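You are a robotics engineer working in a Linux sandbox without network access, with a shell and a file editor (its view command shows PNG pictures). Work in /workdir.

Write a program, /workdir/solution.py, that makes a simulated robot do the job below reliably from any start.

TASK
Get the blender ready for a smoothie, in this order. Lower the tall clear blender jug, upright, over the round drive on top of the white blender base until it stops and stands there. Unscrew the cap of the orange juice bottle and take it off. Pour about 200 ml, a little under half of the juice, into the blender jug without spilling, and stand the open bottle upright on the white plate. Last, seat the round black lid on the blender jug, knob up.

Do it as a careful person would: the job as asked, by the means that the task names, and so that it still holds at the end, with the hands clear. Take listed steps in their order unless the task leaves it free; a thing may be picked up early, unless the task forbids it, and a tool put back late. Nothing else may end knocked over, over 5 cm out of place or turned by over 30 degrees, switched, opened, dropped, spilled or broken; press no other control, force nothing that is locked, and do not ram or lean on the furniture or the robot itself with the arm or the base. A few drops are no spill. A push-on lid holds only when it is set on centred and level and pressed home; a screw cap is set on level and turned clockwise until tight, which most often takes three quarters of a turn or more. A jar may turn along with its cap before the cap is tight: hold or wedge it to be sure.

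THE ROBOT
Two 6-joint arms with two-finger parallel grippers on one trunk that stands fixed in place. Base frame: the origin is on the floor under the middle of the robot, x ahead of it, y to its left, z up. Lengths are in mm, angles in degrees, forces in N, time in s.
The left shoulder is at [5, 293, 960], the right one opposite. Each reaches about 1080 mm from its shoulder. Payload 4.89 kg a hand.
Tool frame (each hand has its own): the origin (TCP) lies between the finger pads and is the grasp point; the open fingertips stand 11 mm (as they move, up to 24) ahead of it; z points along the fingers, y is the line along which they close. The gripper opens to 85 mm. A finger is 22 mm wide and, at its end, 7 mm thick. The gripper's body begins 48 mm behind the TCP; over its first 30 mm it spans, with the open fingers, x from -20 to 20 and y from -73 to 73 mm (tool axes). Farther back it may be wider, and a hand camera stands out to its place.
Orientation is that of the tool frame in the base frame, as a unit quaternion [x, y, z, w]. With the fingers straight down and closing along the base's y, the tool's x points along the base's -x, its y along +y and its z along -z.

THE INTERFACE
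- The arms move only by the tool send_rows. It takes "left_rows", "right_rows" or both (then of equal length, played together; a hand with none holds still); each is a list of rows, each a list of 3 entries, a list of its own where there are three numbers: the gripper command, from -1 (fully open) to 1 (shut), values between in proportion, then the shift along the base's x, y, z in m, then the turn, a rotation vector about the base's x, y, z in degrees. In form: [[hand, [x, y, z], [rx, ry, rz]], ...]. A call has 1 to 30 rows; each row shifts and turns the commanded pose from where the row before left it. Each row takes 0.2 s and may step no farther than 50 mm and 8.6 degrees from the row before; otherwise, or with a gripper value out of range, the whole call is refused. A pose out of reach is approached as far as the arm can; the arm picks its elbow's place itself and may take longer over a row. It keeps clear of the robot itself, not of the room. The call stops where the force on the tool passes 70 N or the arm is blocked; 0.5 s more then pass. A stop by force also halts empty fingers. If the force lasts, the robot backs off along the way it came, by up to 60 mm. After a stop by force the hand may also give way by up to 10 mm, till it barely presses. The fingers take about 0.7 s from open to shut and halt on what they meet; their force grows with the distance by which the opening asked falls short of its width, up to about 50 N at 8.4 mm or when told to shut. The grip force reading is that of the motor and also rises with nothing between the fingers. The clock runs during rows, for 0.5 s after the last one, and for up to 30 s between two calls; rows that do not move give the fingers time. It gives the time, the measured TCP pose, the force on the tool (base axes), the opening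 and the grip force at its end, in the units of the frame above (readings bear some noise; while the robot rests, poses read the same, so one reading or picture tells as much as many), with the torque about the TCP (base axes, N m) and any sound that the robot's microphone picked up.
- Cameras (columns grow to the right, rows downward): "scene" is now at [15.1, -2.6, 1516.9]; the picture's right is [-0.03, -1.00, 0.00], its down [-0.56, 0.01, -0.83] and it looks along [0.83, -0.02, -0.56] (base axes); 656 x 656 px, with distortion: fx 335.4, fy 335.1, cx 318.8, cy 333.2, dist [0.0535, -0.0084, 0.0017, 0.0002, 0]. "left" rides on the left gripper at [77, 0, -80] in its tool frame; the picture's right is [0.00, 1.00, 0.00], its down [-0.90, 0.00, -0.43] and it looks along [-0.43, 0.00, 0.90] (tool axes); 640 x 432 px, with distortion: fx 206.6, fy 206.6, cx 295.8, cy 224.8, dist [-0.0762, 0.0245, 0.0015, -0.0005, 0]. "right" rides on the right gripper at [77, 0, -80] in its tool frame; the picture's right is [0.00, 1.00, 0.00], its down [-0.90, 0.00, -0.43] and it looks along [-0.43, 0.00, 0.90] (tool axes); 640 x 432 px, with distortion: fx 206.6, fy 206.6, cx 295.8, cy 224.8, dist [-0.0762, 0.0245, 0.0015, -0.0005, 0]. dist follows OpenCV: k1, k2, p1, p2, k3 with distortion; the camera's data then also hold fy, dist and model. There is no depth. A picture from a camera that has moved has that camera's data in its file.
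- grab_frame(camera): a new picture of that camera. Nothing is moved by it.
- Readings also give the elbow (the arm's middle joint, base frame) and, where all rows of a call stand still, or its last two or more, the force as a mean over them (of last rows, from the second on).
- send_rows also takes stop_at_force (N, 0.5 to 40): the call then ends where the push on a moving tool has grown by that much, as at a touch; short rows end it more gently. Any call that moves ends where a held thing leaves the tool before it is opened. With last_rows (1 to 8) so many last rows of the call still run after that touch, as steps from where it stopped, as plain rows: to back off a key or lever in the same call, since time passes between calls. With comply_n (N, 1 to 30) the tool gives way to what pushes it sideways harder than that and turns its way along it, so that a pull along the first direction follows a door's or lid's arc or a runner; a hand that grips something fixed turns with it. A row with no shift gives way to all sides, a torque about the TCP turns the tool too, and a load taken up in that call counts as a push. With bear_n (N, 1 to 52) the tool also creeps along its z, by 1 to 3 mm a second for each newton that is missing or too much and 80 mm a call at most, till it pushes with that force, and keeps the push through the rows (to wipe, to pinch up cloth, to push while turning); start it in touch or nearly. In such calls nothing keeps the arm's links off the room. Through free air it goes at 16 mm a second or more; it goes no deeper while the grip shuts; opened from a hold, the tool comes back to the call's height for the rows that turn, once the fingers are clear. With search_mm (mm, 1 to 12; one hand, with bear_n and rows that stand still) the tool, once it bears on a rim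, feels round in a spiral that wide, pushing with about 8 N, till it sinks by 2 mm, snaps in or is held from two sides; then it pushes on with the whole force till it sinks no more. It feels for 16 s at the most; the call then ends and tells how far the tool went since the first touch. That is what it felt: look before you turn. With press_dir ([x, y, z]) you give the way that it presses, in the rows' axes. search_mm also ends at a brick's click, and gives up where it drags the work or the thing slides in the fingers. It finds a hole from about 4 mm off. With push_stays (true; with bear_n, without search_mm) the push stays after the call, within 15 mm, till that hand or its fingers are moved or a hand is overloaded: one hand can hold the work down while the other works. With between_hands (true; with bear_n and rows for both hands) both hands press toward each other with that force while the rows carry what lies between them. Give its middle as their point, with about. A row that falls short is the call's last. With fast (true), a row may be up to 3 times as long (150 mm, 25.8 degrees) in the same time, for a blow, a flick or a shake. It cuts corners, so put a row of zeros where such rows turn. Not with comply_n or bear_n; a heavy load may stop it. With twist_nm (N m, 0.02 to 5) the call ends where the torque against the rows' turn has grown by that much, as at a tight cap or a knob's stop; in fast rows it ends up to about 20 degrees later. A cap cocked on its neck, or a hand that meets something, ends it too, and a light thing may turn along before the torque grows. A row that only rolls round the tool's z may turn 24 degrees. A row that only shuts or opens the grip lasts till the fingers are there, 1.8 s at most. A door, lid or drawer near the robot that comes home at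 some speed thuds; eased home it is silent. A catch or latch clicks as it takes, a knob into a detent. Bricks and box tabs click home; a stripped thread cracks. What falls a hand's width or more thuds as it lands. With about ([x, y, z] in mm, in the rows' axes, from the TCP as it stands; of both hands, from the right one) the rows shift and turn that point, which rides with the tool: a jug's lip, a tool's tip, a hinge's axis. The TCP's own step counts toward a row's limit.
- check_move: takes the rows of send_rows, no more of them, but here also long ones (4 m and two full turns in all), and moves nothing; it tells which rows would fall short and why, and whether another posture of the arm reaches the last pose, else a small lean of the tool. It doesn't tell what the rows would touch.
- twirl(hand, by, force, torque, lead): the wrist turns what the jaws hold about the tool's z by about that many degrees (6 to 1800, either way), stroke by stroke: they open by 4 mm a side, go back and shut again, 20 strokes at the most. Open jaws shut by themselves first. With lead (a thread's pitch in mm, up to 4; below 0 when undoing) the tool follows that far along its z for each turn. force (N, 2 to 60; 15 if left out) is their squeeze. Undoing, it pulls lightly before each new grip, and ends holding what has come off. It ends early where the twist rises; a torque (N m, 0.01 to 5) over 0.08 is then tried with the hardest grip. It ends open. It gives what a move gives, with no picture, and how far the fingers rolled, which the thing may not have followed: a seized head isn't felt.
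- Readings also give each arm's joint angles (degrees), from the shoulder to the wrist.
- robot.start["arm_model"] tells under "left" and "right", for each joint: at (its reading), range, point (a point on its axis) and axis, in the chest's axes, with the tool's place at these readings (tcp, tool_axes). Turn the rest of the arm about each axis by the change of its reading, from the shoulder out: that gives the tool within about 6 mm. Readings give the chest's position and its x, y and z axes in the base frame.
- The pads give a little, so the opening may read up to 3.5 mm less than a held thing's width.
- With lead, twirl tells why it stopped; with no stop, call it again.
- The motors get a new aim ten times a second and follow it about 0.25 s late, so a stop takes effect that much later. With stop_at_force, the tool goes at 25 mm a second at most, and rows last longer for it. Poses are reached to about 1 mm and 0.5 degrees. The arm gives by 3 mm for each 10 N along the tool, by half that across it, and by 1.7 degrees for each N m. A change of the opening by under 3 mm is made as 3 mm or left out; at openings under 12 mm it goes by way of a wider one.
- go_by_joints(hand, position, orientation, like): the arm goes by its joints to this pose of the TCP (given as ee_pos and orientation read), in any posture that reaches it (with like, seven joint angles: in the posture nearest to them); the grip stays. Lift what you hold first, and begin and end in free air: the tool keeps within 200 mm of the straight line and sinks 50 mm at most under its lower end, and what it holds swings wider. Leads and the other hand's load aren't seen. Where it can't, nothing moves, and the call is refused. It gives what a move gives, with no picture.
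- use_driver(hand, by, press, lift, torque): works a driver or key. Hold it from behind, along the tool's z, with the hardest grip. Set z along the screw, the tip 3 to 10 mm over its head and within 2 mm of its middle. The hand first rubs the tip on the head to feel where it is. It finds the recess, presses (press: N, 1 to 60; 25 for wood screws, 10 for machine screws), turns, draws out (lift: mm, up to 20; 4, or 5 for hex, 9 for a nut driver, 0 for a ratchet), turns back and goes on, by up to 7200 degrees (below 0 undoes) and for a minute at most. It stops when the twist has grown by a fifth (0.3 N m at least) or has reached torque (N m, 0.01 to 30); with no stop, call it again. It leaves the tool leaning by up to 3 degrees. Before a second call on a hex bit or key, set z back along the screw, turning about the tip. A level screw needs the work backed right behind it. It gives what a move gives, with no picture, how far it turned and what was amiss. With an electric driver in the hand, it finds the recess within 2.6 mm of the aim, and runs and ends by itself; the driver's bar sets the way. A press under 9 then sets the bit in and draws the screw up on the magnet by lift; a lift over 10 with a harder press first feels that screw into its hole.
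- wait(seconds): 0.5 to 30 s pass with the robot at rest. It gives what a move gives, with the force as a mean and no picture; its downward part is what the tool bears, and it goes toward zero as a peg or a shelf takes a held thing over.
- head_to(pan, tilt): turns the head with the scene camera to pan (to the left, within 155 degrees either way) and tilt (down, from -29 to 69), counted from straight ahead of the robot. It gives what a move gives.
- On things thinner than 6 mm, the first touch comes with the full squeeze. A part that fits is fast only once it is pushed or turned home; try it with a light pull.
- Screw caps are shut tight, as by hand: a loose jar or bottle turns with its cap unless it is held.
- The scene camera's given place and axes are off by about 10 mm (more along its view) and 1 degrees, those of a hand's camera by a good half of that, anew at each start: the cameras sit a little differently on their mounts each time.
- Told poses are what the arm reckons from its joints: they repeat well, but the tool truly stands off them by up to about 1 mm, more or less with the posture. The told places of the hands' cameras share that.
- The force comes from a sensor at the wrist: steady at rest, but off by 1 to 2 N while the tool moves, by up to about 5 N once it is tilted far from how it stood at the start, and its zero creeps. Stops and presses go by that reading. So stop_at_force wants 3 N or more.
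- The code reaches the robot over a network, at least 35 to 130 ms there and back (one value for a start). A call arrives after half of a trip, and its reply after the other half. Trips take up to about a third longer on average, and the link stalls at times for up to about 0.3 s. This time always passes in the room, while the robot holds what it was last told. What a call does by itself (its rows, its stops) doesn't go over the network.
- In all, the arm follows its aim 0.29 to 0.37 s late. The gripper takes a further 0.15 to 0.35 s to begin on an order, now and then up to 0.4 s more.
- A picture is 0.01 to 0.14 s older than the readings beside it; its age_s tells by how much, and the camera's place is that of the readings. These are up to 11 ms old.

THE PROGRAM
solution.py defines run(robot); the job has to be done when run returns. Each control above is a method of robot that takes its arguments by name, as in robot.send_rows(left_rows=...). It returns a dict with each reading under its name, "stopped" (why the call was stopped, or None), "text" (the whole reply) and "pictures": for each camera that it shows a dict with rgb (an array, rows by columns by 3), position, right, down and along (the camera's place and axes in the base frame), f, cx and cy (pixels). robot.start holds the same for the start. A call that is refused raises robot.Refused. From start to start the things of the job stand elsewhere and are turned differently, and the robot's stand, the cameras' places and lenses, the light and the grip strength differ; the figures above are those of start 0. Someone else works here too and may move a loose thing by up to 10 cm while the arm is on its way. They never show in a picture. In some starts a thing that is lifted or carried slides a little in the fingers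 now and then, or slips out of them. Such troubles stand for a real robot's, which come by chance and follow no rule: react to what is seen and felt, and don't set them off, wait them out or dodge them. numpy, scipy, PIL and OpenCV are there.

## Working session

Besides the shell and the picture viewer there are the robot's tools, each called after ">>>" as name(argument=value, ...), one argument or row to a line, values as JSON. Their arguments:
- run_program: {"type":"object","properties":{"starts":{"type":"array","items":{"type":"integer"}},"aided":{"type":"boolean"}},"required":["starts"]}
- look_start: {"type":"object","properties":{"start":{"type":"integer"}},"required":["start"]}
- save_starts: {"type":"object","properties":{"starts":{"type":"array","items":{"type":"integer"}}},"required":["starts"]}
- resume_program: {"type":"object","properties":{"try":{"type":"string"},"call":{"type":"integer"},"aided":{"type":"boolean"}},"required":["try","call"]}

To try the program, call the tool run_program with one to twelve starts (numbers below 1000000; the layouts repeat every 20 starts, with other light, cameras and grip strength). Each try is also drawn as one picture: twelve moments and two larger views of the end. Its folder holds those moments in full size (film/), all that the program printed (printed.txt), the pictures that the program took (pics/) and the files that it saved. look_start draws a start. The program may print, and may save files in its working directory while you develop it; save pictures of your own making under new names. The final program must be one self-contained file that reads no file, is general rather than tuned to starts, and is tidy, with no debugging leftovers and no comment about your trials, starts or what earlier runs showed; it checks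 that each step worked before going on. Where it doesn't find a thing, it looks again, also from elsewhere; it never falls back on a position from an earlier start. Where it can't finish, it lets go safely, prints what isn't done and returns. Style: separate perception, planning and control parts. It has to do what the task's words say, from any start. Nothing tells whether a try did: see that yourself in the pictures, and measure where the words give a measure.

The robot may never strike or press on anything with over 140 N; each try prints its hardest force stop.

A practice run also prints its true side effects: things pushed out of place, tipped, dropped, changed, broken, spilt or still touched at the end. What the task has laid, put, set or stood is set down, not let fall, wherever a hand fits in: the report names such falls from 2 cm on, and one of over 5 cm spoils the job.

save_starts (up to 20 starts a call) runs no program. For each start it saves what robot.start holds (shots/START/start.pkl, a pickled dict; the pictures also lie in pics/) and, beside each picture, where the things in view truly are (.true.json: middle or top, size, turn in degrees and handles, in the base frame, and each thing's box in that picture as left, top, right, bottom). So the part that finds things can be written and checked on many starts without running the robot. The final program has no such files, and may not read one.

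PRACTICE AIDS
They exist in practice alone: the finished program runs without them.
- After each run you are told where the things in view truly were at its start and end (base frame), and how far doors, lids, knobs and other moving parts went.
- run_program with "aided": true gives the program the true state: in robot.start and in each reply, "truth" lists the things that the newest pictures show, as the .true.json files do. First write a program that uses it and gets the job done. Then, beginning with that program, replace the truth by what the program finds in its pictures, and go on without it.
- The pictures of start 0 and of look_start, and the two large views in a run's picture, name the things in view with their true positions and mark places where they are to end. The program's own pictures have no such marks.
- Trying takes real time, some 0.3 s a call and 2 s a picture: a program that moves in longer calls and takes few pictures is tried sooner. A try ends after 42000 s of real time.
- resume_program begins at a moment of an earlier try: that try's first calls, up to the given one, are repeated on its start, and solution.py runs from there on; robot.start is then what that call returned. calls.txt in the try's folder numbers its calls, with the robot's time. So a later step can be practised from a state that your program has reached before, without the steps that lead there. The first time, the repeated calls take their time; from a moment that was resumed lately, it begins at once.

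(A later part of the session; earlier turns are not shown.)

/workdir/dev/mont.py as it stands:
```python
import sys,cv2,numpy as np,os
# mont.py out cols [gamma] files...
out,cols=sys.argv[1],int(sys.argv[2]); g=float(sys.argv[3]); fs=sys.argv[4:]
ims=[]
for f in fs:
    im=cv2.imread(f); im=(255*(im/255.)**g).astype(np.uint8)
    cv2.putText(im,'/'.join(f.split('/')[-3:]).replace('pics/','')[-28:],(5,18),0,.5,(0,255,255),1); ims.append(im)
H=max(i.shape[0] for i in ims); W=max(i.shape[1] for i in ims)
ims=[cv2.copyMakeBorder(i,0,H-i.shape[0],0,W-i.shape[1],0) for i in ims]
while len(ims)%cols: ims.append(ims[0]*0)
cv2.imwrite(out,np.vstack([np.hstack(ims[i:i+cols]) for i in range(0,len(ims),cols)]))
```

View /workdir/view/a.png

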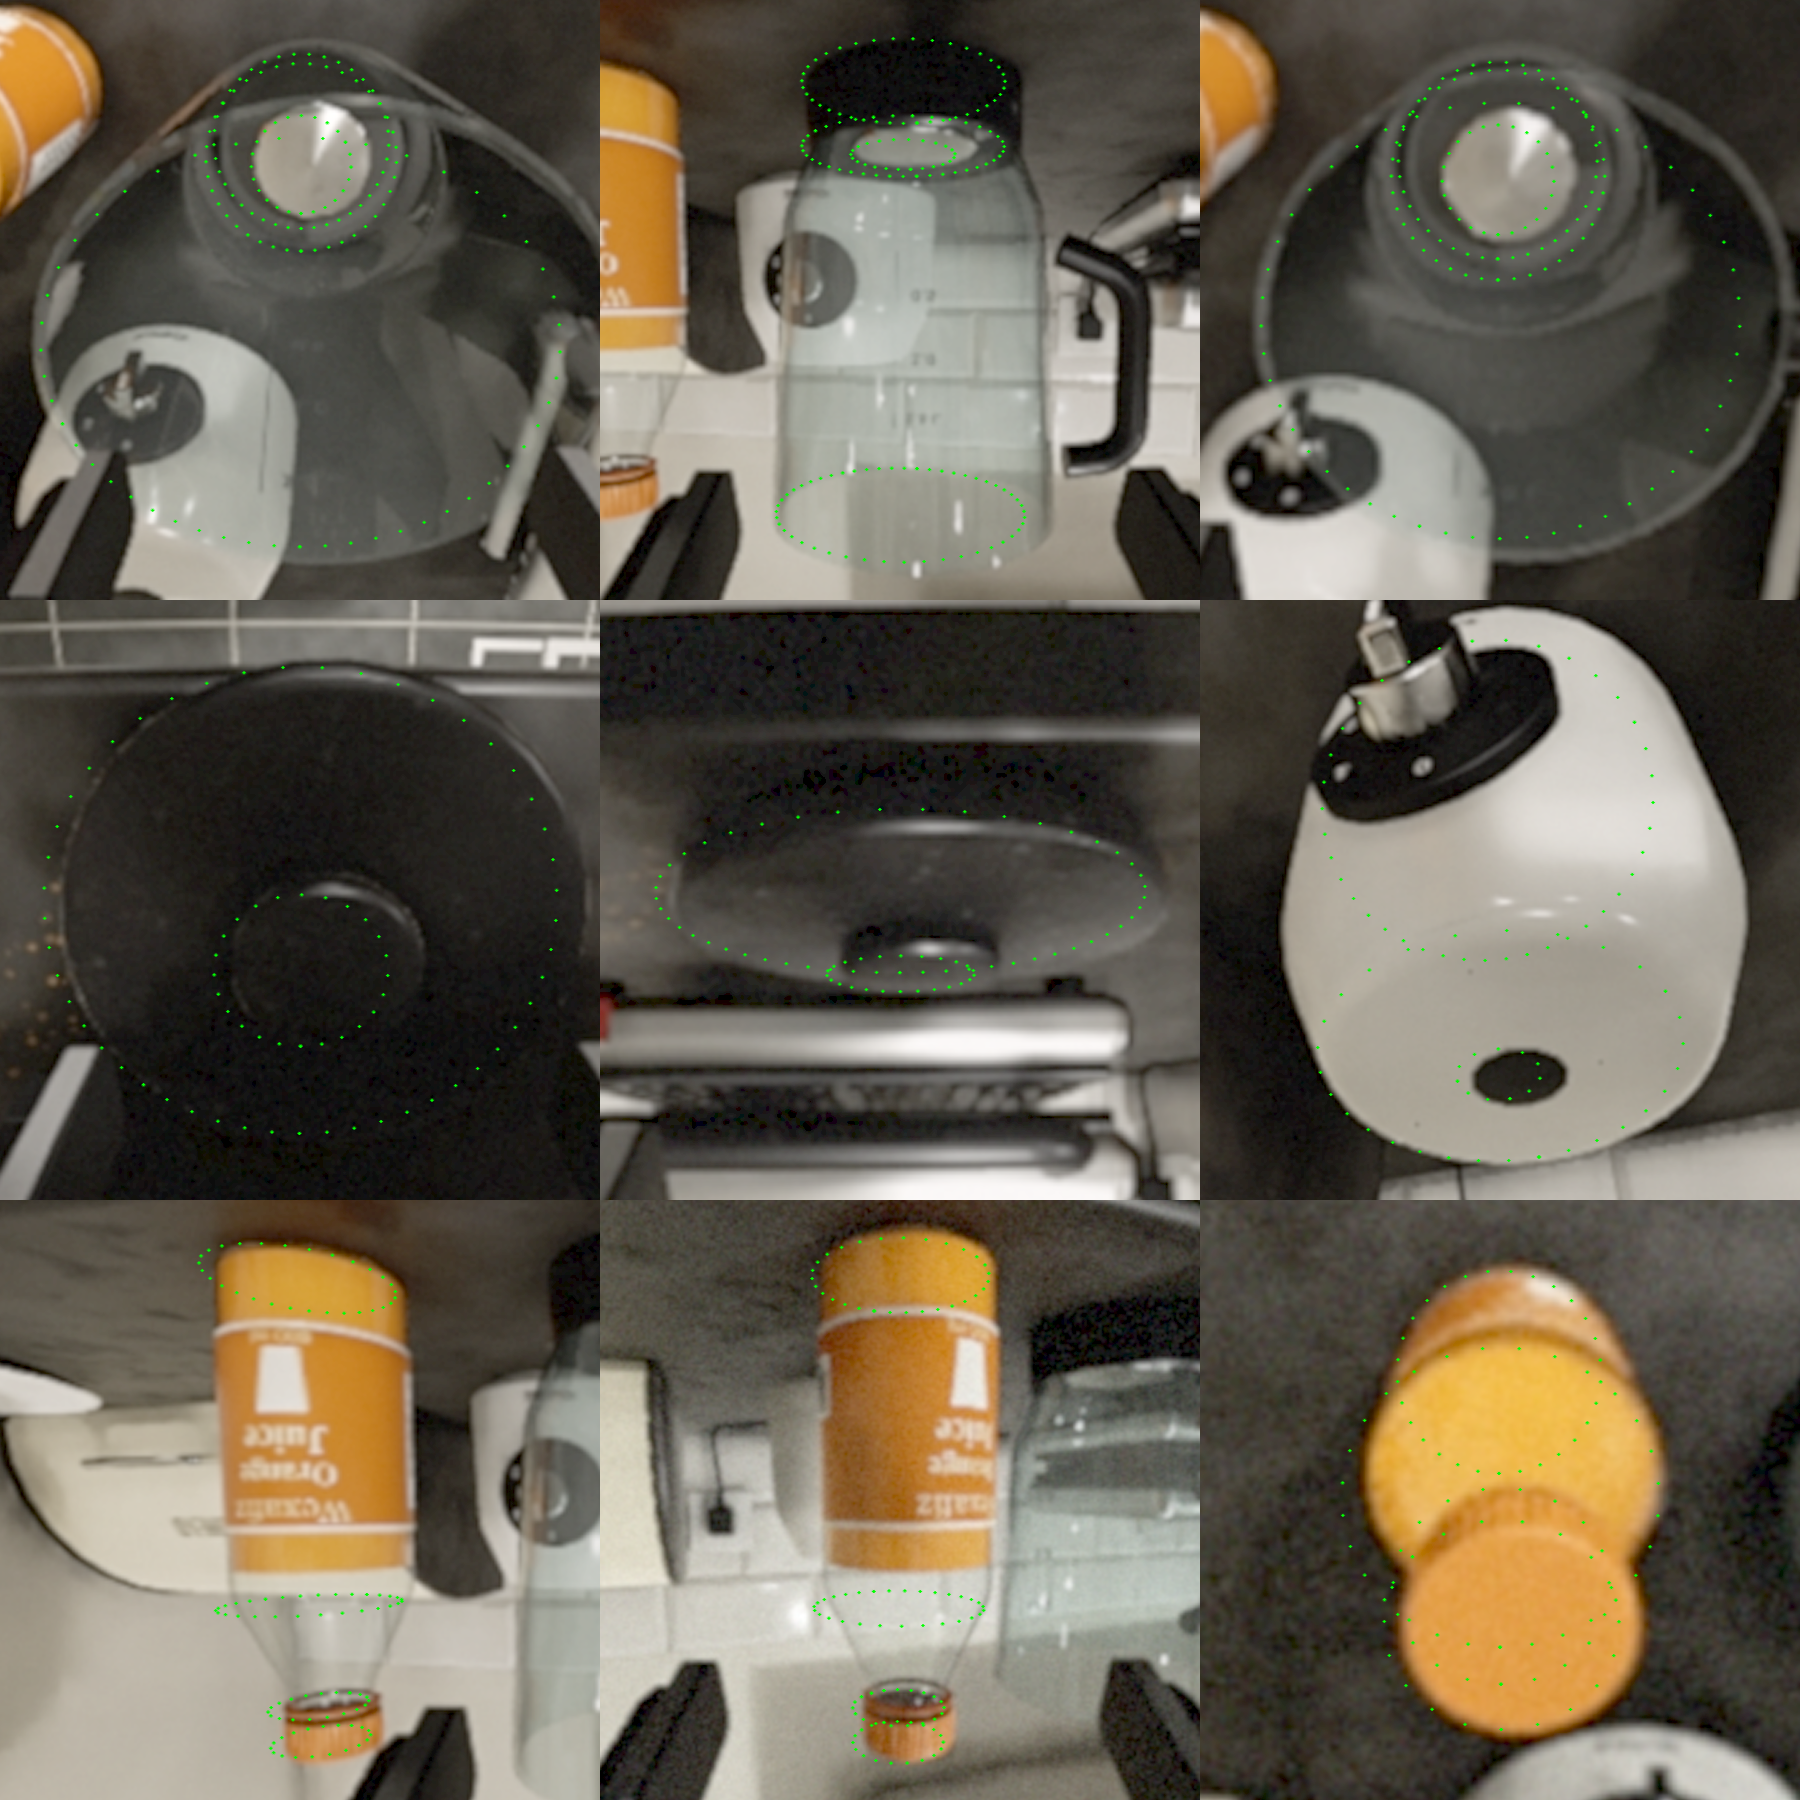

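```bash
cd /workdir; cat > dev/xlib.py <<'E'
import numpy as np, time
from scipy.spatial.transform import Rotation as Rot
np.set_printoptions(precision=1,suppress=True,linewidth=170)
def rot(axis,deg):
    a=np.array(axis,float); a/=np.linalg.norm(a)
    return Rot.from_rotvec(a*np.radians(deg)).as_matrix()
def tool(yaw,pitch,roll=0):
    return rot([0,0,1],yaw)@rot([0,1,0],pitch-90)@np.diag([-1.,1,-1])@rot([0,0,1],roll)
def dirn(a): return np.array([np.cos(np.radians(a)),np.sin(np.radians(a)),0])
Z=np.array([0,0,1.])
def G(gap): return float(np.clip(1-2*gap/85,-1,1))
class X:
    def __init__(s,robot):
        s.robot=robot; s.r=robot.start; s.T={}; s.note(s.r)
        s.g={h:(1 if s.r[h+'_grip_force']>10 else G(s.r[h+'_finger_gap'])) for h in('left','right')}
    def note(s,r):
        for t in r.get('truth') or []: s.T[t['name']]=t
    def pose(s,h): return np.array(s.r[h+'_ee_pos']),Rot.from_quat(s.r[h+'_orientation']).as_matrix()
    def say(s,h,tag):
        r=s.r; print(tag,h,r['time'],r[h+'_ee_pos'],'q',np.round(r[h+'_joint angles']).astype(int).tolist(),'F',r[h+'_force'],r[h+'_torque'],'gap',r[h+'_finger_gap'],r[h+'_grip_force'],r['stopped'],{k:v for k,v in r.items() if k.split('_')[0] not in('left','right') and k not in('text','stopped','time','truth','pictures','chest position','chest axes','head pan, tilt') and 'joints allow' not in k})
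    def send(s,h,rows,tag='',**k):
        for i in range(0,len(rows),30):
            s.r=s.robot.send_rows(**{h+'_rows':rows[i:i+30]},**k); s.note(s.r)
            if s.r['stopped']: break
        s.say(h,tag); return s.r
    def move(s,h,p,R=None,v=30,w=6,**k):
        p0,R0=s.pose(h); R=R0 if R is None else R
        dp=np.array(p,float)-p0; dr=np.degrees(Rot.from_matrix(R@R0.T).as_rotvec())
        n=int(max(np.linalg.norm(dp)/v,np.linalg.norm(dr)/w))+1
        return s.send(h,[[s.g[h],list(dp/n/1000),list(dr/n)]]*n,'move',**k)
    def shift(s,h,d,v=30,**k): return s.move(h,s.pose(h)[0]+d,None,v,**k)
    def grip(s,h,gap,n=3):
        s.g[h]=G(gap); return s.send(h,[[s.g[h],[0,0,0],[0,0,0]]]*n,'grip')
    def wait(s,h,t):
        s.r=s.robot.wait(seconds=t); s.say(h,'wait'); return s.r
    def look(s,c,*names):
        r=s.robot.grab_frame(camera=c); s.note(r)
        for t in r.get('truth') or []:
            if t['name'] in names: print('   TRUE',{k:v for k,v in t.items() if k not in('box','size')})
        return r
    def jug(s):
        t=s.T['blender jug']; return np.array(t['centre'])-25*dirn(t['yaw']),t['yaw']
E
cat > dev/e1.py <<'E'
def run(robot):
    x=X(robot); L='left'
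    J,h=x.jug(); B=np.array(x.T['blender']['centre'])
    x.move('right',(400,-330,1300),tool(-10,70))
    psi=-20; R=tool(psi,50); off=66*dirn(psi-90)
    p=np.r_[J[:2],1135-14]+off
    x.move(L,p+100*Z-20*dirn(psi),R); x.grip(L,60); x.look(L)
    x.move(L,p+45*Z,R); x.look(L); x.wait(L,1)
    x.move(L,p,R,v=10); x.look(L)
    x.grip(L,0,5); x.look(L,'blender jug')
    x.shift(L,20*Z,v=5); x.wait(L,1); x.look('scene','blender jug')
    x.shift(L,170*Z,v=15); x.wait(L,1); x.look(L,'blender jug')
    x.move(L,np.r_[B[:2],1135-14+175]+off,R,v=15); x.wait(L,1); x.look(L,'blender jug'); x.look('scene'); x.look('right')
    x.shift(L,-40*Z,v=2,stop_at_force=8); print(x.r['text']); x.wait(L,1); x.look(L,'blender jug')
    x.grip(L,50,5); x.look(L,'blender jug','blender')
    x.shift(L,60*Z,v=10); x.look(L,'blender jug'); x.look('scene')
E
cat dev/xlib.py dev/e1.py > solution.py
```

```text
(no output)
```

>>> run_program(
  starts=[1],
  aided=true,
)

```text
start 1: the program ran to its end; ended at 37 s after 30 calls; force stops 0; side effects: none; picture: runs/004_start1/film.png
truly, at the start (base frame, mm): blender jug middle [578.0, 99.0, 1033.0], turned 84.0 degrees; blender middle [770.0, -20.0, 1005.0], turned -90.0 degrees; orange juice bottle middle [539.0, -70.0, 1029.0], turned -109.0 degrees; side plate middle [557.0, -381.0, 940.0], turned 80.0 degrees; blender lid middle [541.0, 410.0, 949.0], turned -113.0 degrees; lid middle [539.0, -70.0, 1123.0], turned -109.0 degrees
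truly, at the end (base frame, mm): blender jug middle [770.0, -5.0, 1183.0], turned 83.0 degrees; blender middle [770.0, -20.0, 1005.0], turned -90.0 degrees; orange juice bottle middle [539.0, -70.0, 1029.0], turned -109.0 degrees; side plate middle [557.0, -381.0, 940.0], turned 80.0 degrees; blender lid middle [541.0, 410.0, 949.0], turned -113.0 degrees; lid middle [539.0, -70.0, 1123.0], turned -109.0 degrees; blender speed dial middle [677.0, -20.0, 1015.0], turned to 0.0 degrees (shut 0.0, open 120.0); bread bin lid middle [785.0, -370.0, 1046.0], turned to -0.0 degrees (shut 0.0, open 78.0); blender plug middle [1080.0, -140.0, 1060.0], turned -90.0 degrees
truly, parts that move: blender speed dial turns from 0 (shut) to 120 (open) degrees: 0 at the start, 0 to 0 on the way, 0 at the end; blender drive turns from 0 (shut) to 180 (open) degrees: 0 at the start, 0 to 0 on the way, -0 at the end; sandwich press switch turns from -7 (shut) to 7 (open) degrees: -7 at the start, -7 to -7 on the way, -7 at the end; sandwich press plate turns from 0 (shut) to 100 (open) degrees: -0 at the start, -0 to -0 on the way, -0 at the end; bread bin lid turns from 0 (shut) to 78 (open) degrees: -0 at the start, -0 to -0 on the way, -0 at the end
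 'centre': [772.0, -2.0, 1203.0], 'yaw': 84.0, 'tilt': 3, 'foot_top_z': [1095.0, 1311.0], 'handles': [[781.0, 81.0, 1223.0]]}
move left 31.1 [747.5, -82.4, 1275.7] q [29, 33, 0, 45, 117, 96, 6] F [0.9, -0.6, -3.4] [-0.36, 0.47, 0.01] gap 6.5 48.5 stopped in row 15 (left hand): the force on the tool changed by as much as was asked; the commanded pose now lies on the row's line, as far along as the tool got {'stopped in row 15 (left hand)': "the force on the tool changed by as much as was asked; the commanded pose now lies on the row's line, as far along as the tool got"}
time: 31.1
left_ee_pos: [747.5, -82.4, 1275.7]
left_orientation: [0.165, 0.926, -0.055, 0.334]
left_force: [0.9, -0.6, -3.4]
left_torque: [-0.36, 0.47, 0.01]
left_finger_gap: 6.5
left_grip_force: 48.5
left_joint angles: [28.8, 33.1, 0.0, 44.7, 117.0, 96.0, 6.5]
left_elbow: [259.9, 301.9, 1316.0]
right_ee_pos: [400.2, -330.5, 1300.3]
right_orientation: [0.087, 0.981, -0.016, 0.174]
right_force: [-0.5, -0.5, -0.4]
right_torque: [0.05, -0.06, 0.02]
right_finger_gap: 85.3
right_grip_force: 0.1
right_joint angles: [-6.7, -29.1, 0.0, 94.7, 85.6, 91.2, 3.2]
right_elbow: [-144.1, -388.9, 1332.1]
left joints allow a turn about the tool's z of: [180.0, -160.0]
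chest position: [0.0, 0.3, 960.1]
chest axes: [[1.0, 0.0, 0.0], [0.0, 1.0, -0.0001], [0.0, 0.0001, 1.0]]
head pan, tilt: [1.7, 41.3]
stopped in row 15 (left hand): the force on the tool changed by as much as was asked; the commanded pose now lies on the row's line, as far along as the tool got
wait left 32.7 [747.9, -82.4, 1275.6] q [29, 33, 0, 45, 117, 96, 6] F [1.1, 0.2, -5.9] [-0.37, 0.43, 0.02] gap 6.5 48.8 None {}
   TRUE {'name': 'blender jug', 'centre': [771.0, -1.0, 1183.0], 'yaw': 84.0, 'tilt': 2, 'foot_top_z': [1077.0, 1290.0], 'handles': [[780.0, 82.0, 1205.0]]}
grip left 35.0 [747.9, -82.4, 1276.1] q [29, 33, 0, 45, 117, 96, 7] F [2.1, -0.7, 0.5] [0.06, 0.33, 0.03] gap 50.0 0.1 None {}
   TRUE {'name': 'blender jug', 'centre': [770.0, -5.0, 1183.0], 'yaw': 83.0, 'tilt': 0, 'foot_top_z': [1080.0, 1285.0], 'handles': [[780.0, 77.0, 1207.0]]}
   TRUE {'name': 'blender', 'centre': [770.0, -20.0, 1005.0], 'yaw': -90.0, 'tilt': 0, 'foot_top_z': [930.0, 1080.0]}
move left 37.2 [747.7, -82.3, 1335.8] q [29, 37, 0, 29, 105, 96, 7] F [1.6, -0.3, 0.0] [0.0, 0.24, 0.0] gap 50.0 0.1 None {}
   TRUE {'name': 'blender jug', 'centre': [770.0, -5.0, 1183.0], 'yaw': 83.0, 'tilt': 0, 'foot_top_z': [1080.0, 1285.0], 'handles': [[780.0, 77.0, 1207.0]]}
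```

```bash
cd /workdir; grep -v '^left_\|^right_\|^chest' runs/004_start1/printed.txt | cut -c1-220 | head -32;  P=runs/004_start1/pics; ls $P | grep png | tr '\n' ' '; python3 dev/mont.py view/a.png 3 0.7 $(ls $P/*_left.png | sed -n '2p;3p;5p;7p;8p;10p') $(ls $P/*_scene.png | sed -n '3p;4p') $(ls $P/*_right.png | sed -n '2p')
```

```text
move right 1.9 [400.3, -330.7, 1300.2] q [-7, -29, 0, 95, 86, 91, 3] F [-0.5, -0.6, -0.3] [0.04, -0.07, 0.04] gap 85.3 0.1 None {}
move left 4.8 [533.7, 18.6, 1220.8] q [30, -1, 0, 97, 136, 97, 8] F [1.4, -0.5, 0.2] [0.03, 0.24, 0.03] gap 85.3 0.0 None {}
grip left 6.5 [533.6, 18.5, 1220.8] q [30, -1, 0, 97, 136, 97, 8] F [1.8, -0.3, 0.2] [0.01, 0.28, 0.01] gap 60.5 0.2 None {}
move left 7.7 [552.8, 11.7, 1165.8] q [30, 3, 0, 102, 144, 96, 8] F [2.4, -0.6, 0.8] [0.04, 0.39, 0.02] gap 60.5 0.0 None {}
wait left 9.3 [553.3, 12.0, 1165.4] q [30, 3, 0, 102, 144, 96, 8] F [2.0, -0.5, 0.5] [0.03, 0.33, 0.04] gap 60.5 0.0 None {}
move left 11.0 [552.4, 12.4, 1121.6] q [30, 5, 0, 106, 150, 96, 8] F [1.8, -1.1, 1.1] [0.12, 0.35, 0.09] gap 60.5 0.0 None {}
grip left 13.8 [552.6, 12.5, 1121.8] q [30, 5, 0, 106, 150, 97, 7] F [2.4, 0.4, 1.9] [0.5, 0.12, -0.11] gap 7.2 47.9 None {}
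   TRUE {'name': 'blender jug', 'centre': [578.0, 97.0, 1033.0], 'yaw': 83.0, 'tilt': 0, 'foot_top_z': [930.0, 1135.0], 'handles': [[589.0, 179.0, 1057.0]]}
move left 15.5 [553.5, 12.6, 1141.1] q [30, 4, 0, 104, 148, 96, 8] F [2.6, 0.4, -6.4] [-0.46, 0.52, -0.05] gap 6.8 48.6 None {}
wait left 17.1 [553.1, 12.2, 1141.2] q [30, 4, 0, 104, 148, 96, 8] F [2.0, -0.5, -6.9] [-0.44, 0.49, 0.02] gap 6.8 48.4 None {}
   TRUE {'name': 'blender jug', 'centre': [577.0, 92.0, 1048.0], 'yaw': 84.0, 'tilt': 3, 'foot_top_z': [940.0, 1155.0], 'handles': [[586.0, 176.0, 1068.0]]}
move left 20.4 [552.6, 12.2, 1311.4] q [30, 1, 0, 82, 123, 96, 8] F [1.0, -0.2, -6.9] [-0.51, 0.39, 0.03] gap 6.8 48.2 None {}
wait left 21.9 [552.7, 12.2, 1311.2] q [30, 1, 0, 82, 123, 96, 8] F [1.6, -0.3, -7.0] [-0.49, 0.43, 0.02] gap 6.8 48.5 None {}
   TRUE {'name': 'blender jug', 'centre': [577.0, 92.0, 1218.0], 'yaw': 84.0, 'tilt': 3, 'foot_top_z': [1110.0, 1325.0], 'handles': [[586.0, 176.0, 1238.0]]}
move left 25.9 [748.0, -82.5, 1296.1] q [29, 34, 0, 40, 114, 96, 7] F [1.3, -0.5, -6.6] [-0.45, 0.43, 0.06] gap 6.8 48.9 None {}
wait left 27.4 [748.1, -82.7, 1296.3] q [29, 34, 0, 40, 114, 96, 7] F [1.1, -0.3, -6.8] [-0.49, 0.39, 0.03] gap 6.8 48.6 None {}
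   TRUE {'name': 'blender jug', 'centre': [772.0, -2.0, 1203.0], 'yaw': 84.0, 'tilt': 3, 'foot_top_z': [1095.0, 1311.0], 'handles': [[781.0, 81.0, 1223.0]]}
move left 31.1 [747.5, -82.4, 1275.7] q [29, 33, 0, 45, 117, 96, 6] F [0.9, -0.6, -3.4] [-0.36, 0.47, 0.01] gap 6.5 48.5 stopped in row 15 (left hand): the force on the tool changed by as much as was asked; the commanded
time: 31.1
left joints allow a turn about the tool's z of: [180.0, -160.0]
head pan, tilt: [1.7, 41.3]
stopped in row 15 (left hand): the force on the tool changed by as much as was asked; the commanded pose now lies on the row's line, as far along as the tool got
wait left 32.7 [747.9, -82.4, 1275.6] q [29, 33, 0, 45, 117, 96, 6] F [1.1, 0.2, -5.9] [-0.37, 0.43, 0.02] gap 6.5 48.8 None {}
   TRUE {'name': 'blender jug', 'centre': [771.0, -1.0, 1183.0], 'yaw': 84.0, 'tilt': 2, 'foot_top_z': [1077.0, 1290.0], 'handles': [[780.0, 82.0, 1205.0]]}
grip left 35.0 [747.9, -82.4, 1276.1] q [29, 33, 0, 45, 117, 96, 7] F [2.1, -0.7, 0.5] [0.06, 0.33, 0.03] gap 50.0 0.1 None {}
   TRUE {'name': 'blender jug', 'centre': [770.0, -5.0, 1183.0], 'yaw': 83.0, 'tilt': 0, 'foot_top_z': [1080.0, 1285.0], 'handles': [[780.0, 77.0, 1207.0]]}
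   TRUE {'name': 'blender', 'centre': [770.0, -20.0, 1005.0], 'yaw': -90.0, 'tilt': 0, 'foot_top_z': [930.0, 1080.0]}
move left 37.2 [747.7, -82.3, 1335.8] q [29, 37, 0, 29, 105, 96, 7] F [1.6, -0.3, 0.0] [0.0, 0.24, 0.0] gap 50.0 0.1 None {}
   TRUE {'name': 'blender jug', 'centre': [770.0, -5.0, 1183.0], 'yaw': 83.0, 'tilt': 0, 'foot_top_z': [1080.0, 1285.0], 'handles': [[780.0, 77.0, 1207.0]]}
000_left.png 000_right.png 000_scene.png 005_left.png 007_left.png 010_left.png 013_left.png 016_scene.png 019_left.png 023_left.png 024_scene.png 025_right.png 029_left.png 031_left.png 033_left.png 034_scene.png 
```

View /workdir/view/a.png

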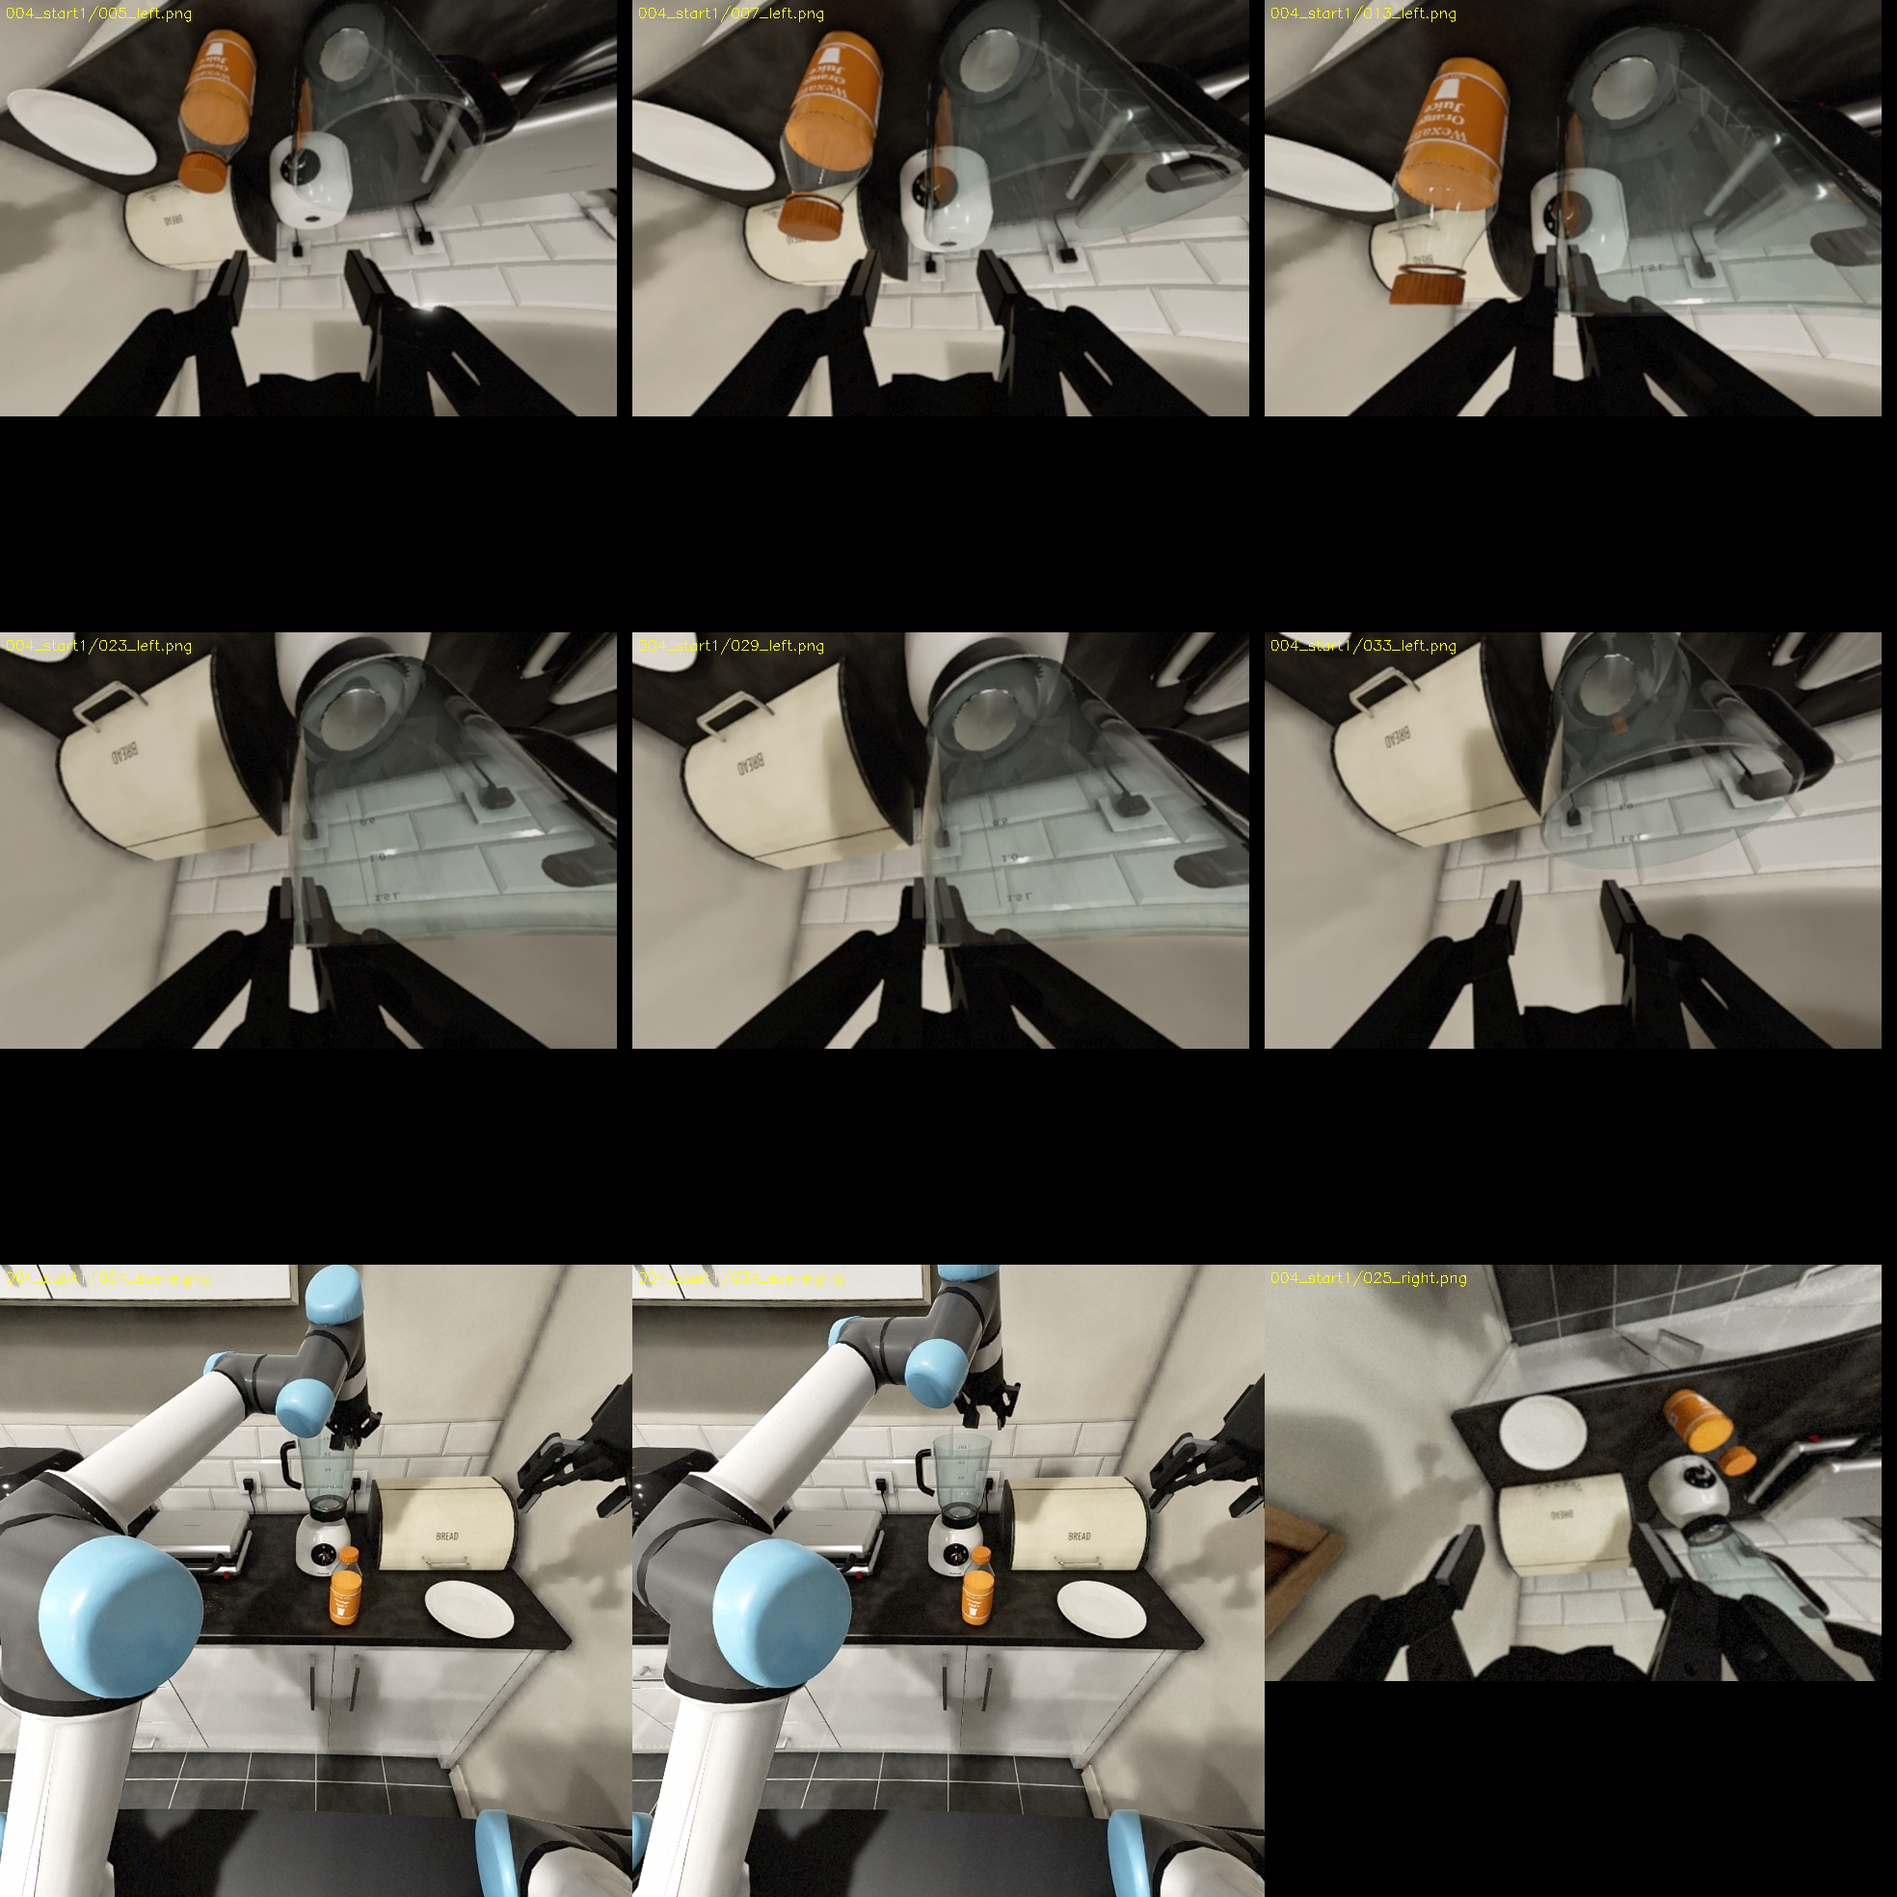

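```bash
cd /workdir; cat > dev/e2.py <<'E'
def run(robot):
    x=X(robot); L='left'; Rr='right'
    J,h=x.jug(); B=np.array(x.T['blender']['centre'])
    x.move('right',(430,-300,1300),tool(-10,70))
    psi=-20; R=tool(psi,50); off=66*dirn(psi-90)
    p=np.r_[J[:2],1135-14]+off
    x.move(L,p+100*Z-20*dirn(psi),R); x.grip(L,50)
    x.move(L,p+45*Z,R); x.move(L,p,R,v=10)
    x.grip(L,0,5)
    R2=rot(dirn(psi),3)@R
    x.move(L,p+190*Z,R2,v=15); x.look(L,'blender jug')
    x.move(L,np.r_[B[:2],1135-14+165]+off,R2,v=15); x.look(L,'blender jug')
    J,h=x.jug(); x.shift(L,np.r_[(B-J)[:2],0]); x.look(L,'blender jug')
    x.shift(L,-30*Z,v=1.5,stop_at_force=8); x.wait(L,1); x.look(L,'blender jug')
    x.shift(L,-3*Z,v=1.5); x.wait(L,1); x.look(L,'blender jug')
    x.shift(L,-3*Z,v=1.5); x.wait(L,1); x.look(L,'blender jug')
    x.grip(L,50,5); x.look(L,'blender jug','blender')
    x.shift(L,60*Z,v=10); x.look(L,'blender jug')
    x.move(L,(500,200,1330),tool(0,80))
    O=np.array(x.T['orange juice bottle']['centre']); O[2]=1020
    psi=15; R=tool(psi,20)
    x.move(Rr,(470,-200,1250),tool(psi,45))
    x.move(Rr,O-90*R[:,2],R); x.look(Rr); x.wait(Rr,2)
    x.move(Rr,O-4*dirn(psi),R,v=8,stop_at_force=6); x.look(Rr,'orange juice bottle')
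    x.grip(Rr,66,4); x.look(Rr,'orange juice bottle')
    x.grip(Rr,0,4); x.look(Rr,'orange juice bottle','lid')
    C=np.array(x.T['lid']['centre'])
    x.grip(L,65); x.move(L,C+90*Z,tool(0,90)); x.look(L); x.look('scene')
    x.move(L,C+12*Z,tool(0,90),v=10); x.look(L); x.look(Rr)
    r=robot.twirl(hand=L,by=-360,force=30,lead=-3,torque=2); x.r=r; print(r['text']); x.look(Rr,'orange juice bottle','lid'); x.look(L); x.look('scene')
E
cat dev/xlib.py dev/e2.py > solution.py
```

```text
(no output)
```

>>> run_program(
  starts=[1],
  aided=true,
)

```text
start 1: the program ran to its end; ended at 86 s after 47 calls; force stops 0; side effects: juice bottle is still touched; juice bottle/cap is still touched; picture: runs/005_start1/film.png
truly, at the start (base frame, mm): blender jug middle [578.0, 99.0, 1033.0], turned 84.0 degrees; blender middle [770.0, -20.0, 1005.0], turned -90.0 degrees; orange juice bottle middle [539.0, -70.0, 1029.0], turned -109.0 degrees; side plate middle [557.0, -381.0, 940.0], turned 80.0 degrees; blender lid middle [541.0, 410.0, 949.0], turned -113.0 degrees; lid middle [539.0, -70.0, 1123.0], turned -109.0 degrees
truly, at the end (base frame, mm): blender jug middle [774.0, 3.0, 1183.0], turned 82.0 degrees; blender middle [770.0, -20.0, 1005.0], turned -90.0 degrees; orange juice bottle middle [540.0, -69.0, 1029.0], turned -109.0 degrees; side plate middle [557.0, -381.0, 940.0], turned 80.0 degrees; blender lid middle [541.0, 410.0, 949.0], turned -113.0 degrees; lid middle [541.0, -69.0, 1132.0], turned -169.0 degrees; blender speed dial middle [677.0, -20.0, 1015.0], turned to 0.0 degrees (shut 0.0, open 120.0); blender drive middle [770.0, -20.0, 1076.0], turned to -0.0 degrees (shut 0.0, open 180.0); sandwich press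 switch middle [669.0, 260.0, 958.0], turned to -7.0 degrees (shut -7.0, open 7.0); bread bin lid middle [785.0, -370.0, 1046.0], turned to -0.0 degrees (shut 0.0, open 78.0)
truly, parts that move: bread bin lid turns from 0 (shut) to 78 (open) degrees: -0 at the start, -0 to -0 on the way, -0 at the end; blender speed dial turns from 0 (shut) to 120 (open) degrees: 0 at the start, 0 to 0 on the way, 0 at the end; blender drive turns from 0 (shut) to 180 (open) degrees: 0 at the start, 0 to 0 on the way, -0 at the end; sandwich press switch turns from -7 (shut) to 7 (open) degrees: -7 at the start, -7 to -7 on the way, -7 at the end; sandwich press plate turns from 0 (shut) to 100 (open) degrees: -0 at the start, -0 to -0 on the way, -0 at the end
1, 0.2] gap 85.3 0.0 None {}
wait right 47.0 [457.3, -92.9, 1051.0] q [32, 9, 0, 142, 220, 106, 6] F [-2.0, -1.9, 0.7] [0.05, 0.08, 0.19] gap 85.3 0.1 None {}
move right 51.2 [535.7, -70.5, 1020.0] q [28, 20, 0, 132, 222, 103, 5] F [-1.7, -1.7, 0.7] [0.03, 0.1, 0.2] gap 85.3 0.1 None {}
   TRUE {'name': 'orange juice bottle', 'centre': [539.0, -70.0, 1029.0], 'yaw': -109.0, 'tilt': 0, 'foot_top_z': [930.0, 1128.0]}
grip right 53.2 [535.5, -70.5, 1020.1] q [28, 20, 0, 132, 222, 103, 5] F [-1.8, -1.6, 1.2] [0.04, 0.01, 0.15] gap 68.4 10.4 None {}
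   TRUE {'name': 'orange juice bottle', 'centre': [539.0, -70.0, 1029.0], 'yaw': -109.0, 'tilt': 0, 'foot_top_z': [930.0, 1128.0]}
grip right 55.1 [535.8, -70.6, 1020.5] q [28, 20, 0, 132, 222, 103, 5] F [-1.8, -2.5, 4.7] [-0.02, 0.2, 0.31] gap 64.1 46.1 None {}
   TRUE {'name': 'orange juice bottle', 'centre': [540.0, -69.0, 1029.0], 'yaw': -109.0, 'tilt': 0, 'foot_top_z': [930.0, 1128.0]}
   TRUE {'name': 'lid', 'centre': [540.0, -69.0, 1124.0], 'yaw': -109.0, 'tilt': 0, 'foot_top_z': [1115.0, 1132.0]}
grip left 57.1 [500.8, 200.2, 1330.3] q [12, -2, 0, 67, 75, 92, 12] F [0.9, 0.1, 0.1] [-0.02, 0.16, 0.01] gap 65.5 0.0 None {}
move left 59.8 [539.0, -69.1, 1214.4] q [34, 28, 0, 44, 72, 90, 34] F [0.5, -0.4, 0.0] [0.03, 0.08, 0.01] gap 65.5 0.1 None {}
move left 62.2 [540.2, -69.0, 1135.5] q [34, 25, 0, 60, 86, 90, 34] F [0.2, -0.5, -0.3] [0.06, 0.05, 0.01] gap 65.5 0.1 None {}
time: 86.1
left_ee_pos: [540.3, -69.1, 1144.0]
left_orientation: [0.866, -0.501, 0.002, 0.0]
left_force: [-0.2, -0.6, -0.1]
left_torque: [0.08, -0.04, -0.01]
left_finger_gap: 39.2
left_grip_force: 48.5
left_joint angles: [34.2, 25.3, 0.0, 58.6, 84.2, 90.0, 154.2]
left_elbow: [206.0, 312.1, 1344.0]
right_ee_pos: [535.5, -70.4, 1020.4]
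right_orientation: [-0.106, 0.813, 0.075, 0.568]
right_force: [-2.4, -1.8, 0.8]
right_torque: [0.07, 0.01, 0.19]
right_finger_gap: 64.1
right_grip_force: 45.7
right_joint angles: [28.5, 20.4, 0.0, 132.2, 222.0, 102.8, 4.8]
right_elbow: [187.0, -343.0, 1358.0]
chest position: [0.0, 0.2, 960.1]
chest axes: [[1.0, 0.0, 0.0], [0.0, 1.0, 0.0], [0.0, 0.0, 1.0]]
head pan, tilt: [1.7, 41.3]
fingers rolled: -300.0
strokes: 3
stopped: it has come off its thread and is still held
   TRUE {'name': 'orange juice bottle', 'centre': [540.0, -69.0, 1029.0], 'yaw': -109.0, 'tilt': 0, 'foot_top_z': [930.0, 1128.0]}
   TRUE {'name': 'lid', 'centre': [541.0, -69.0, 1132.0], 'yaw': -169.0, 'tilt': 1, 'foot_top_z': [1123.0, 1140.0]}
```

```bash
cd /workdir; grep -v '^left_\|^right_\|^chest' runs/005_start1/printed.txt | cut -c1-200 | sed -n 7,30p;  P=runs/005_start1/pics; ls $P | grep png | tr '\n' ' '; python3 dev/mont.py view/a.png 3 0.7 $(ls $P/*_right.png | sed -n '2p;3p;5p;6p;7p') $(ls $P/*_left.png | tail -3) $(ls $P/*_left.png | sed -n 8p); tail -3 runs/005_start1/calls.txt
```

```text
move left 15.4 [553.2, 11.9, 1311.0] q [31, 2, 0, 81, 123, 99, 7] F [1.4, -1.0, -6.9] [-0.44, 0.43, 0.08] gap 6.5 48.0 None {}
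   TRUE {'name': 'blender jug', 'centre': [578.0, 95.0, 1221.0], 'yaw': 83.0, 'tilt': 1, 'foot_top_z': [1116.0, 1325.0], 'handles': [[588.0, 178.0, 1244.0]]}
move left 19.1 [747.1, -82.3, 1285.7] q [30, 34, 0, 42, 115, 98, 5] F [1.1, -0.7, -6.7] [-0.47, 0.43, 0.08] gap 6.5 49.4 None {}
   TRUE {'name': 'blender jug', 'centre': [772.0, 3.0, 1196.0], 'yaw': 83.0, 'tilt': 0, 'foot_top_z': [1093.0, 1300.0], 'handles': [[782.0, 85.0, 1221.0]]}
move left 20.1 [747.7, -80.5, 1285.3] q [29, 34, 0, 42, 115, 98, 5] F [1.7, -0.5, -6.6] [-0.49, 0.5, 0.05] gap 6.5 48.8 None {}
   TRUE {'name': 'blender jug', 'centre': [773.0, 4.0, 1196.0], 'yaw': 83.0, 'tilt': 0, 'foot_top_z': [1093.0, 1300.0], 'handles': [[783.0, 87.0, 1221.0]]}
move left 23.6 [747.4, -81.1, 1272.0] q [29, 33, 0, 45, 118, 98, 5] F [1.8, -0.4, -5.4] [-0.47, 0.47, 0.02] gap 6.5 48.5 stopped in row 14 (left hand): the force on the tool changed by as much as was 
wait left 25.1 [747.5, -81.2, 1272.2] q [29, 33, 0, 45, 118, 98, 5] F [1.6, -0.6, -6.9] [-0.49, 0.47, 0.05] gap 6.5 48.5 None {}
   TRUE {'name': 'blender jug', 'centre': [773.0, 4.0, 1183.0], 'yaw': 83.0, 'tilt': 0, 'foot_top_z': [1080.0, 1286.0], 'handles': [[783.0, 86.0, 1208.0]]}
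move left 26.5 [747.0, -81.0, 1272.0] q [29, 33, 0, 46, 118, 98, 5] F [3.0, -1.3, 1.3] [-0.37, 0.51, 0.02] gap 6.5 48.9 None {}
wait left 28.0 [746.9, -81.0, 1271.9] q [29, 33, 0, 46, 118, 98, 5] F [3.2, -1.7, 3.0] [-0.4, 0.44, 0.0] gap 6.5 48.4 None {}
   TRUE {'name': 'blender jug', 'centre': [773.0, 4.0, 1183.0], 'yaw': 83.0, 'tilt': 1, 'foot_top_z': [1079.0, 1287.0], 'handles': [[782.0, 87.0, 1208.0]]}
move left 29.4 [746.1, -81.0, 1272.0] q [30, 33, 0, 46, 118, 98, 5] F [4.3, -2.3, 8.8] [-0.37, 0.44, -0.04] gap 6.5 48.7 None {}
wait left 30.9 [746.1, -81.1, 1272.0] q [30, 33, 0, 46, 118, 98, 5] F [4.0, -2.5, 8.8] [-0.34, 0.46, -0.01] gap 6.5 48.5 None {}
   TRUE {'name': 'blender jug', 'centre': [772.0, 4.0, 1183.0], 'yaw': 83.0, 'tilt': 1, 'foot_top_z': [1079.0, 1287.0], 'handles': [[782.0, 87.0, 1209.0]]}
grip left 34.6 [746.1, -81.4, 1272.0] q [30, 33, 0, 46, 118, 98, 5] F [1.7, -0.7, 0.3] [0.05, 0.29, 0.05] gap 50.4 0.1 None {}
   TRUE {'name': 'blender jug', 'centre': [774.0, 3.0, 1183.0], 'yaw': 82.0, 'tilt': 0, 'foot_top_z': [1080.0, 1285.0], 'handles': [[786.0, 86.0, 1207.0]]}
   TRUE {'name': 'blender', 'centre': [770.0, -20.0, 1005.0], 'yaw': -90.0, 'tilt': 0, 'foot_top_z': [930.0, 1080.0]}
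move left 36.7 [747.4, -80.2, 1326.4] q [29, 36, 0, 31, 107, 98, 5] F [1.7, -0.9, -0.3] [0.05, 0.23, 0.06] gap 50.4 0.1 None {}
   TRUE {'name': 'blender jug', 'centre': [774.0, 3.0, 1183.0], 'yaw': 82.0, 'tilt': 0, 'foot_top_z': [1080.0, 1285.0], 'handles': [[786.0, 86.0, 1207.0]]}
move left 40.1 [500.7, 200.5, 1330.0] q [12, -3, 0, 68, 75, 92, 11] F [0.6, 0.1, 0.1] [-0.02, 0.11, 0.0] gap 50.4 0.1 None {}
move right 42.0 [469.4, -199.3, 1250.1] q [9, -27, 0, 115, 133, 86, -4] F [-1.2, -1.4, 0.4] [0.12, -0.03, 0.13] gap 85.3 0.0 None {}
move right 44.4 [457.1, -92.8, 1050.8] q [32, 9, 0, 142, 220, 106, 6] F [-2.1, -1.9, 0.8] [0.04, 0.1, 0.2] gap 85.3 0.0 None {}
wait right 47.0 [457.3, -92.9, 1051.0] q [32, 9, 0, 142, 220, 106, 6] F [-2.0, -1.9, 0.7] [0.05, 0.08, 0.19] gap 85.3 0.1 None {}
000_left.png 000_right.png 000_scene.png 010_left.png 013_left.png 015_left.png 019_left.png 022_left.png 026_left.png 028_left.png 031_left.png 036_right.png 040_right.png 043_right.png 045_right.png 049_left.png 050_scene.png 052_left.png 053_right.png 056_right.png 057_left.png 058_scene.png 45 86.2 s grab_frame
46 86.2 s grab_frame
47 86.3 s grab_frame
```

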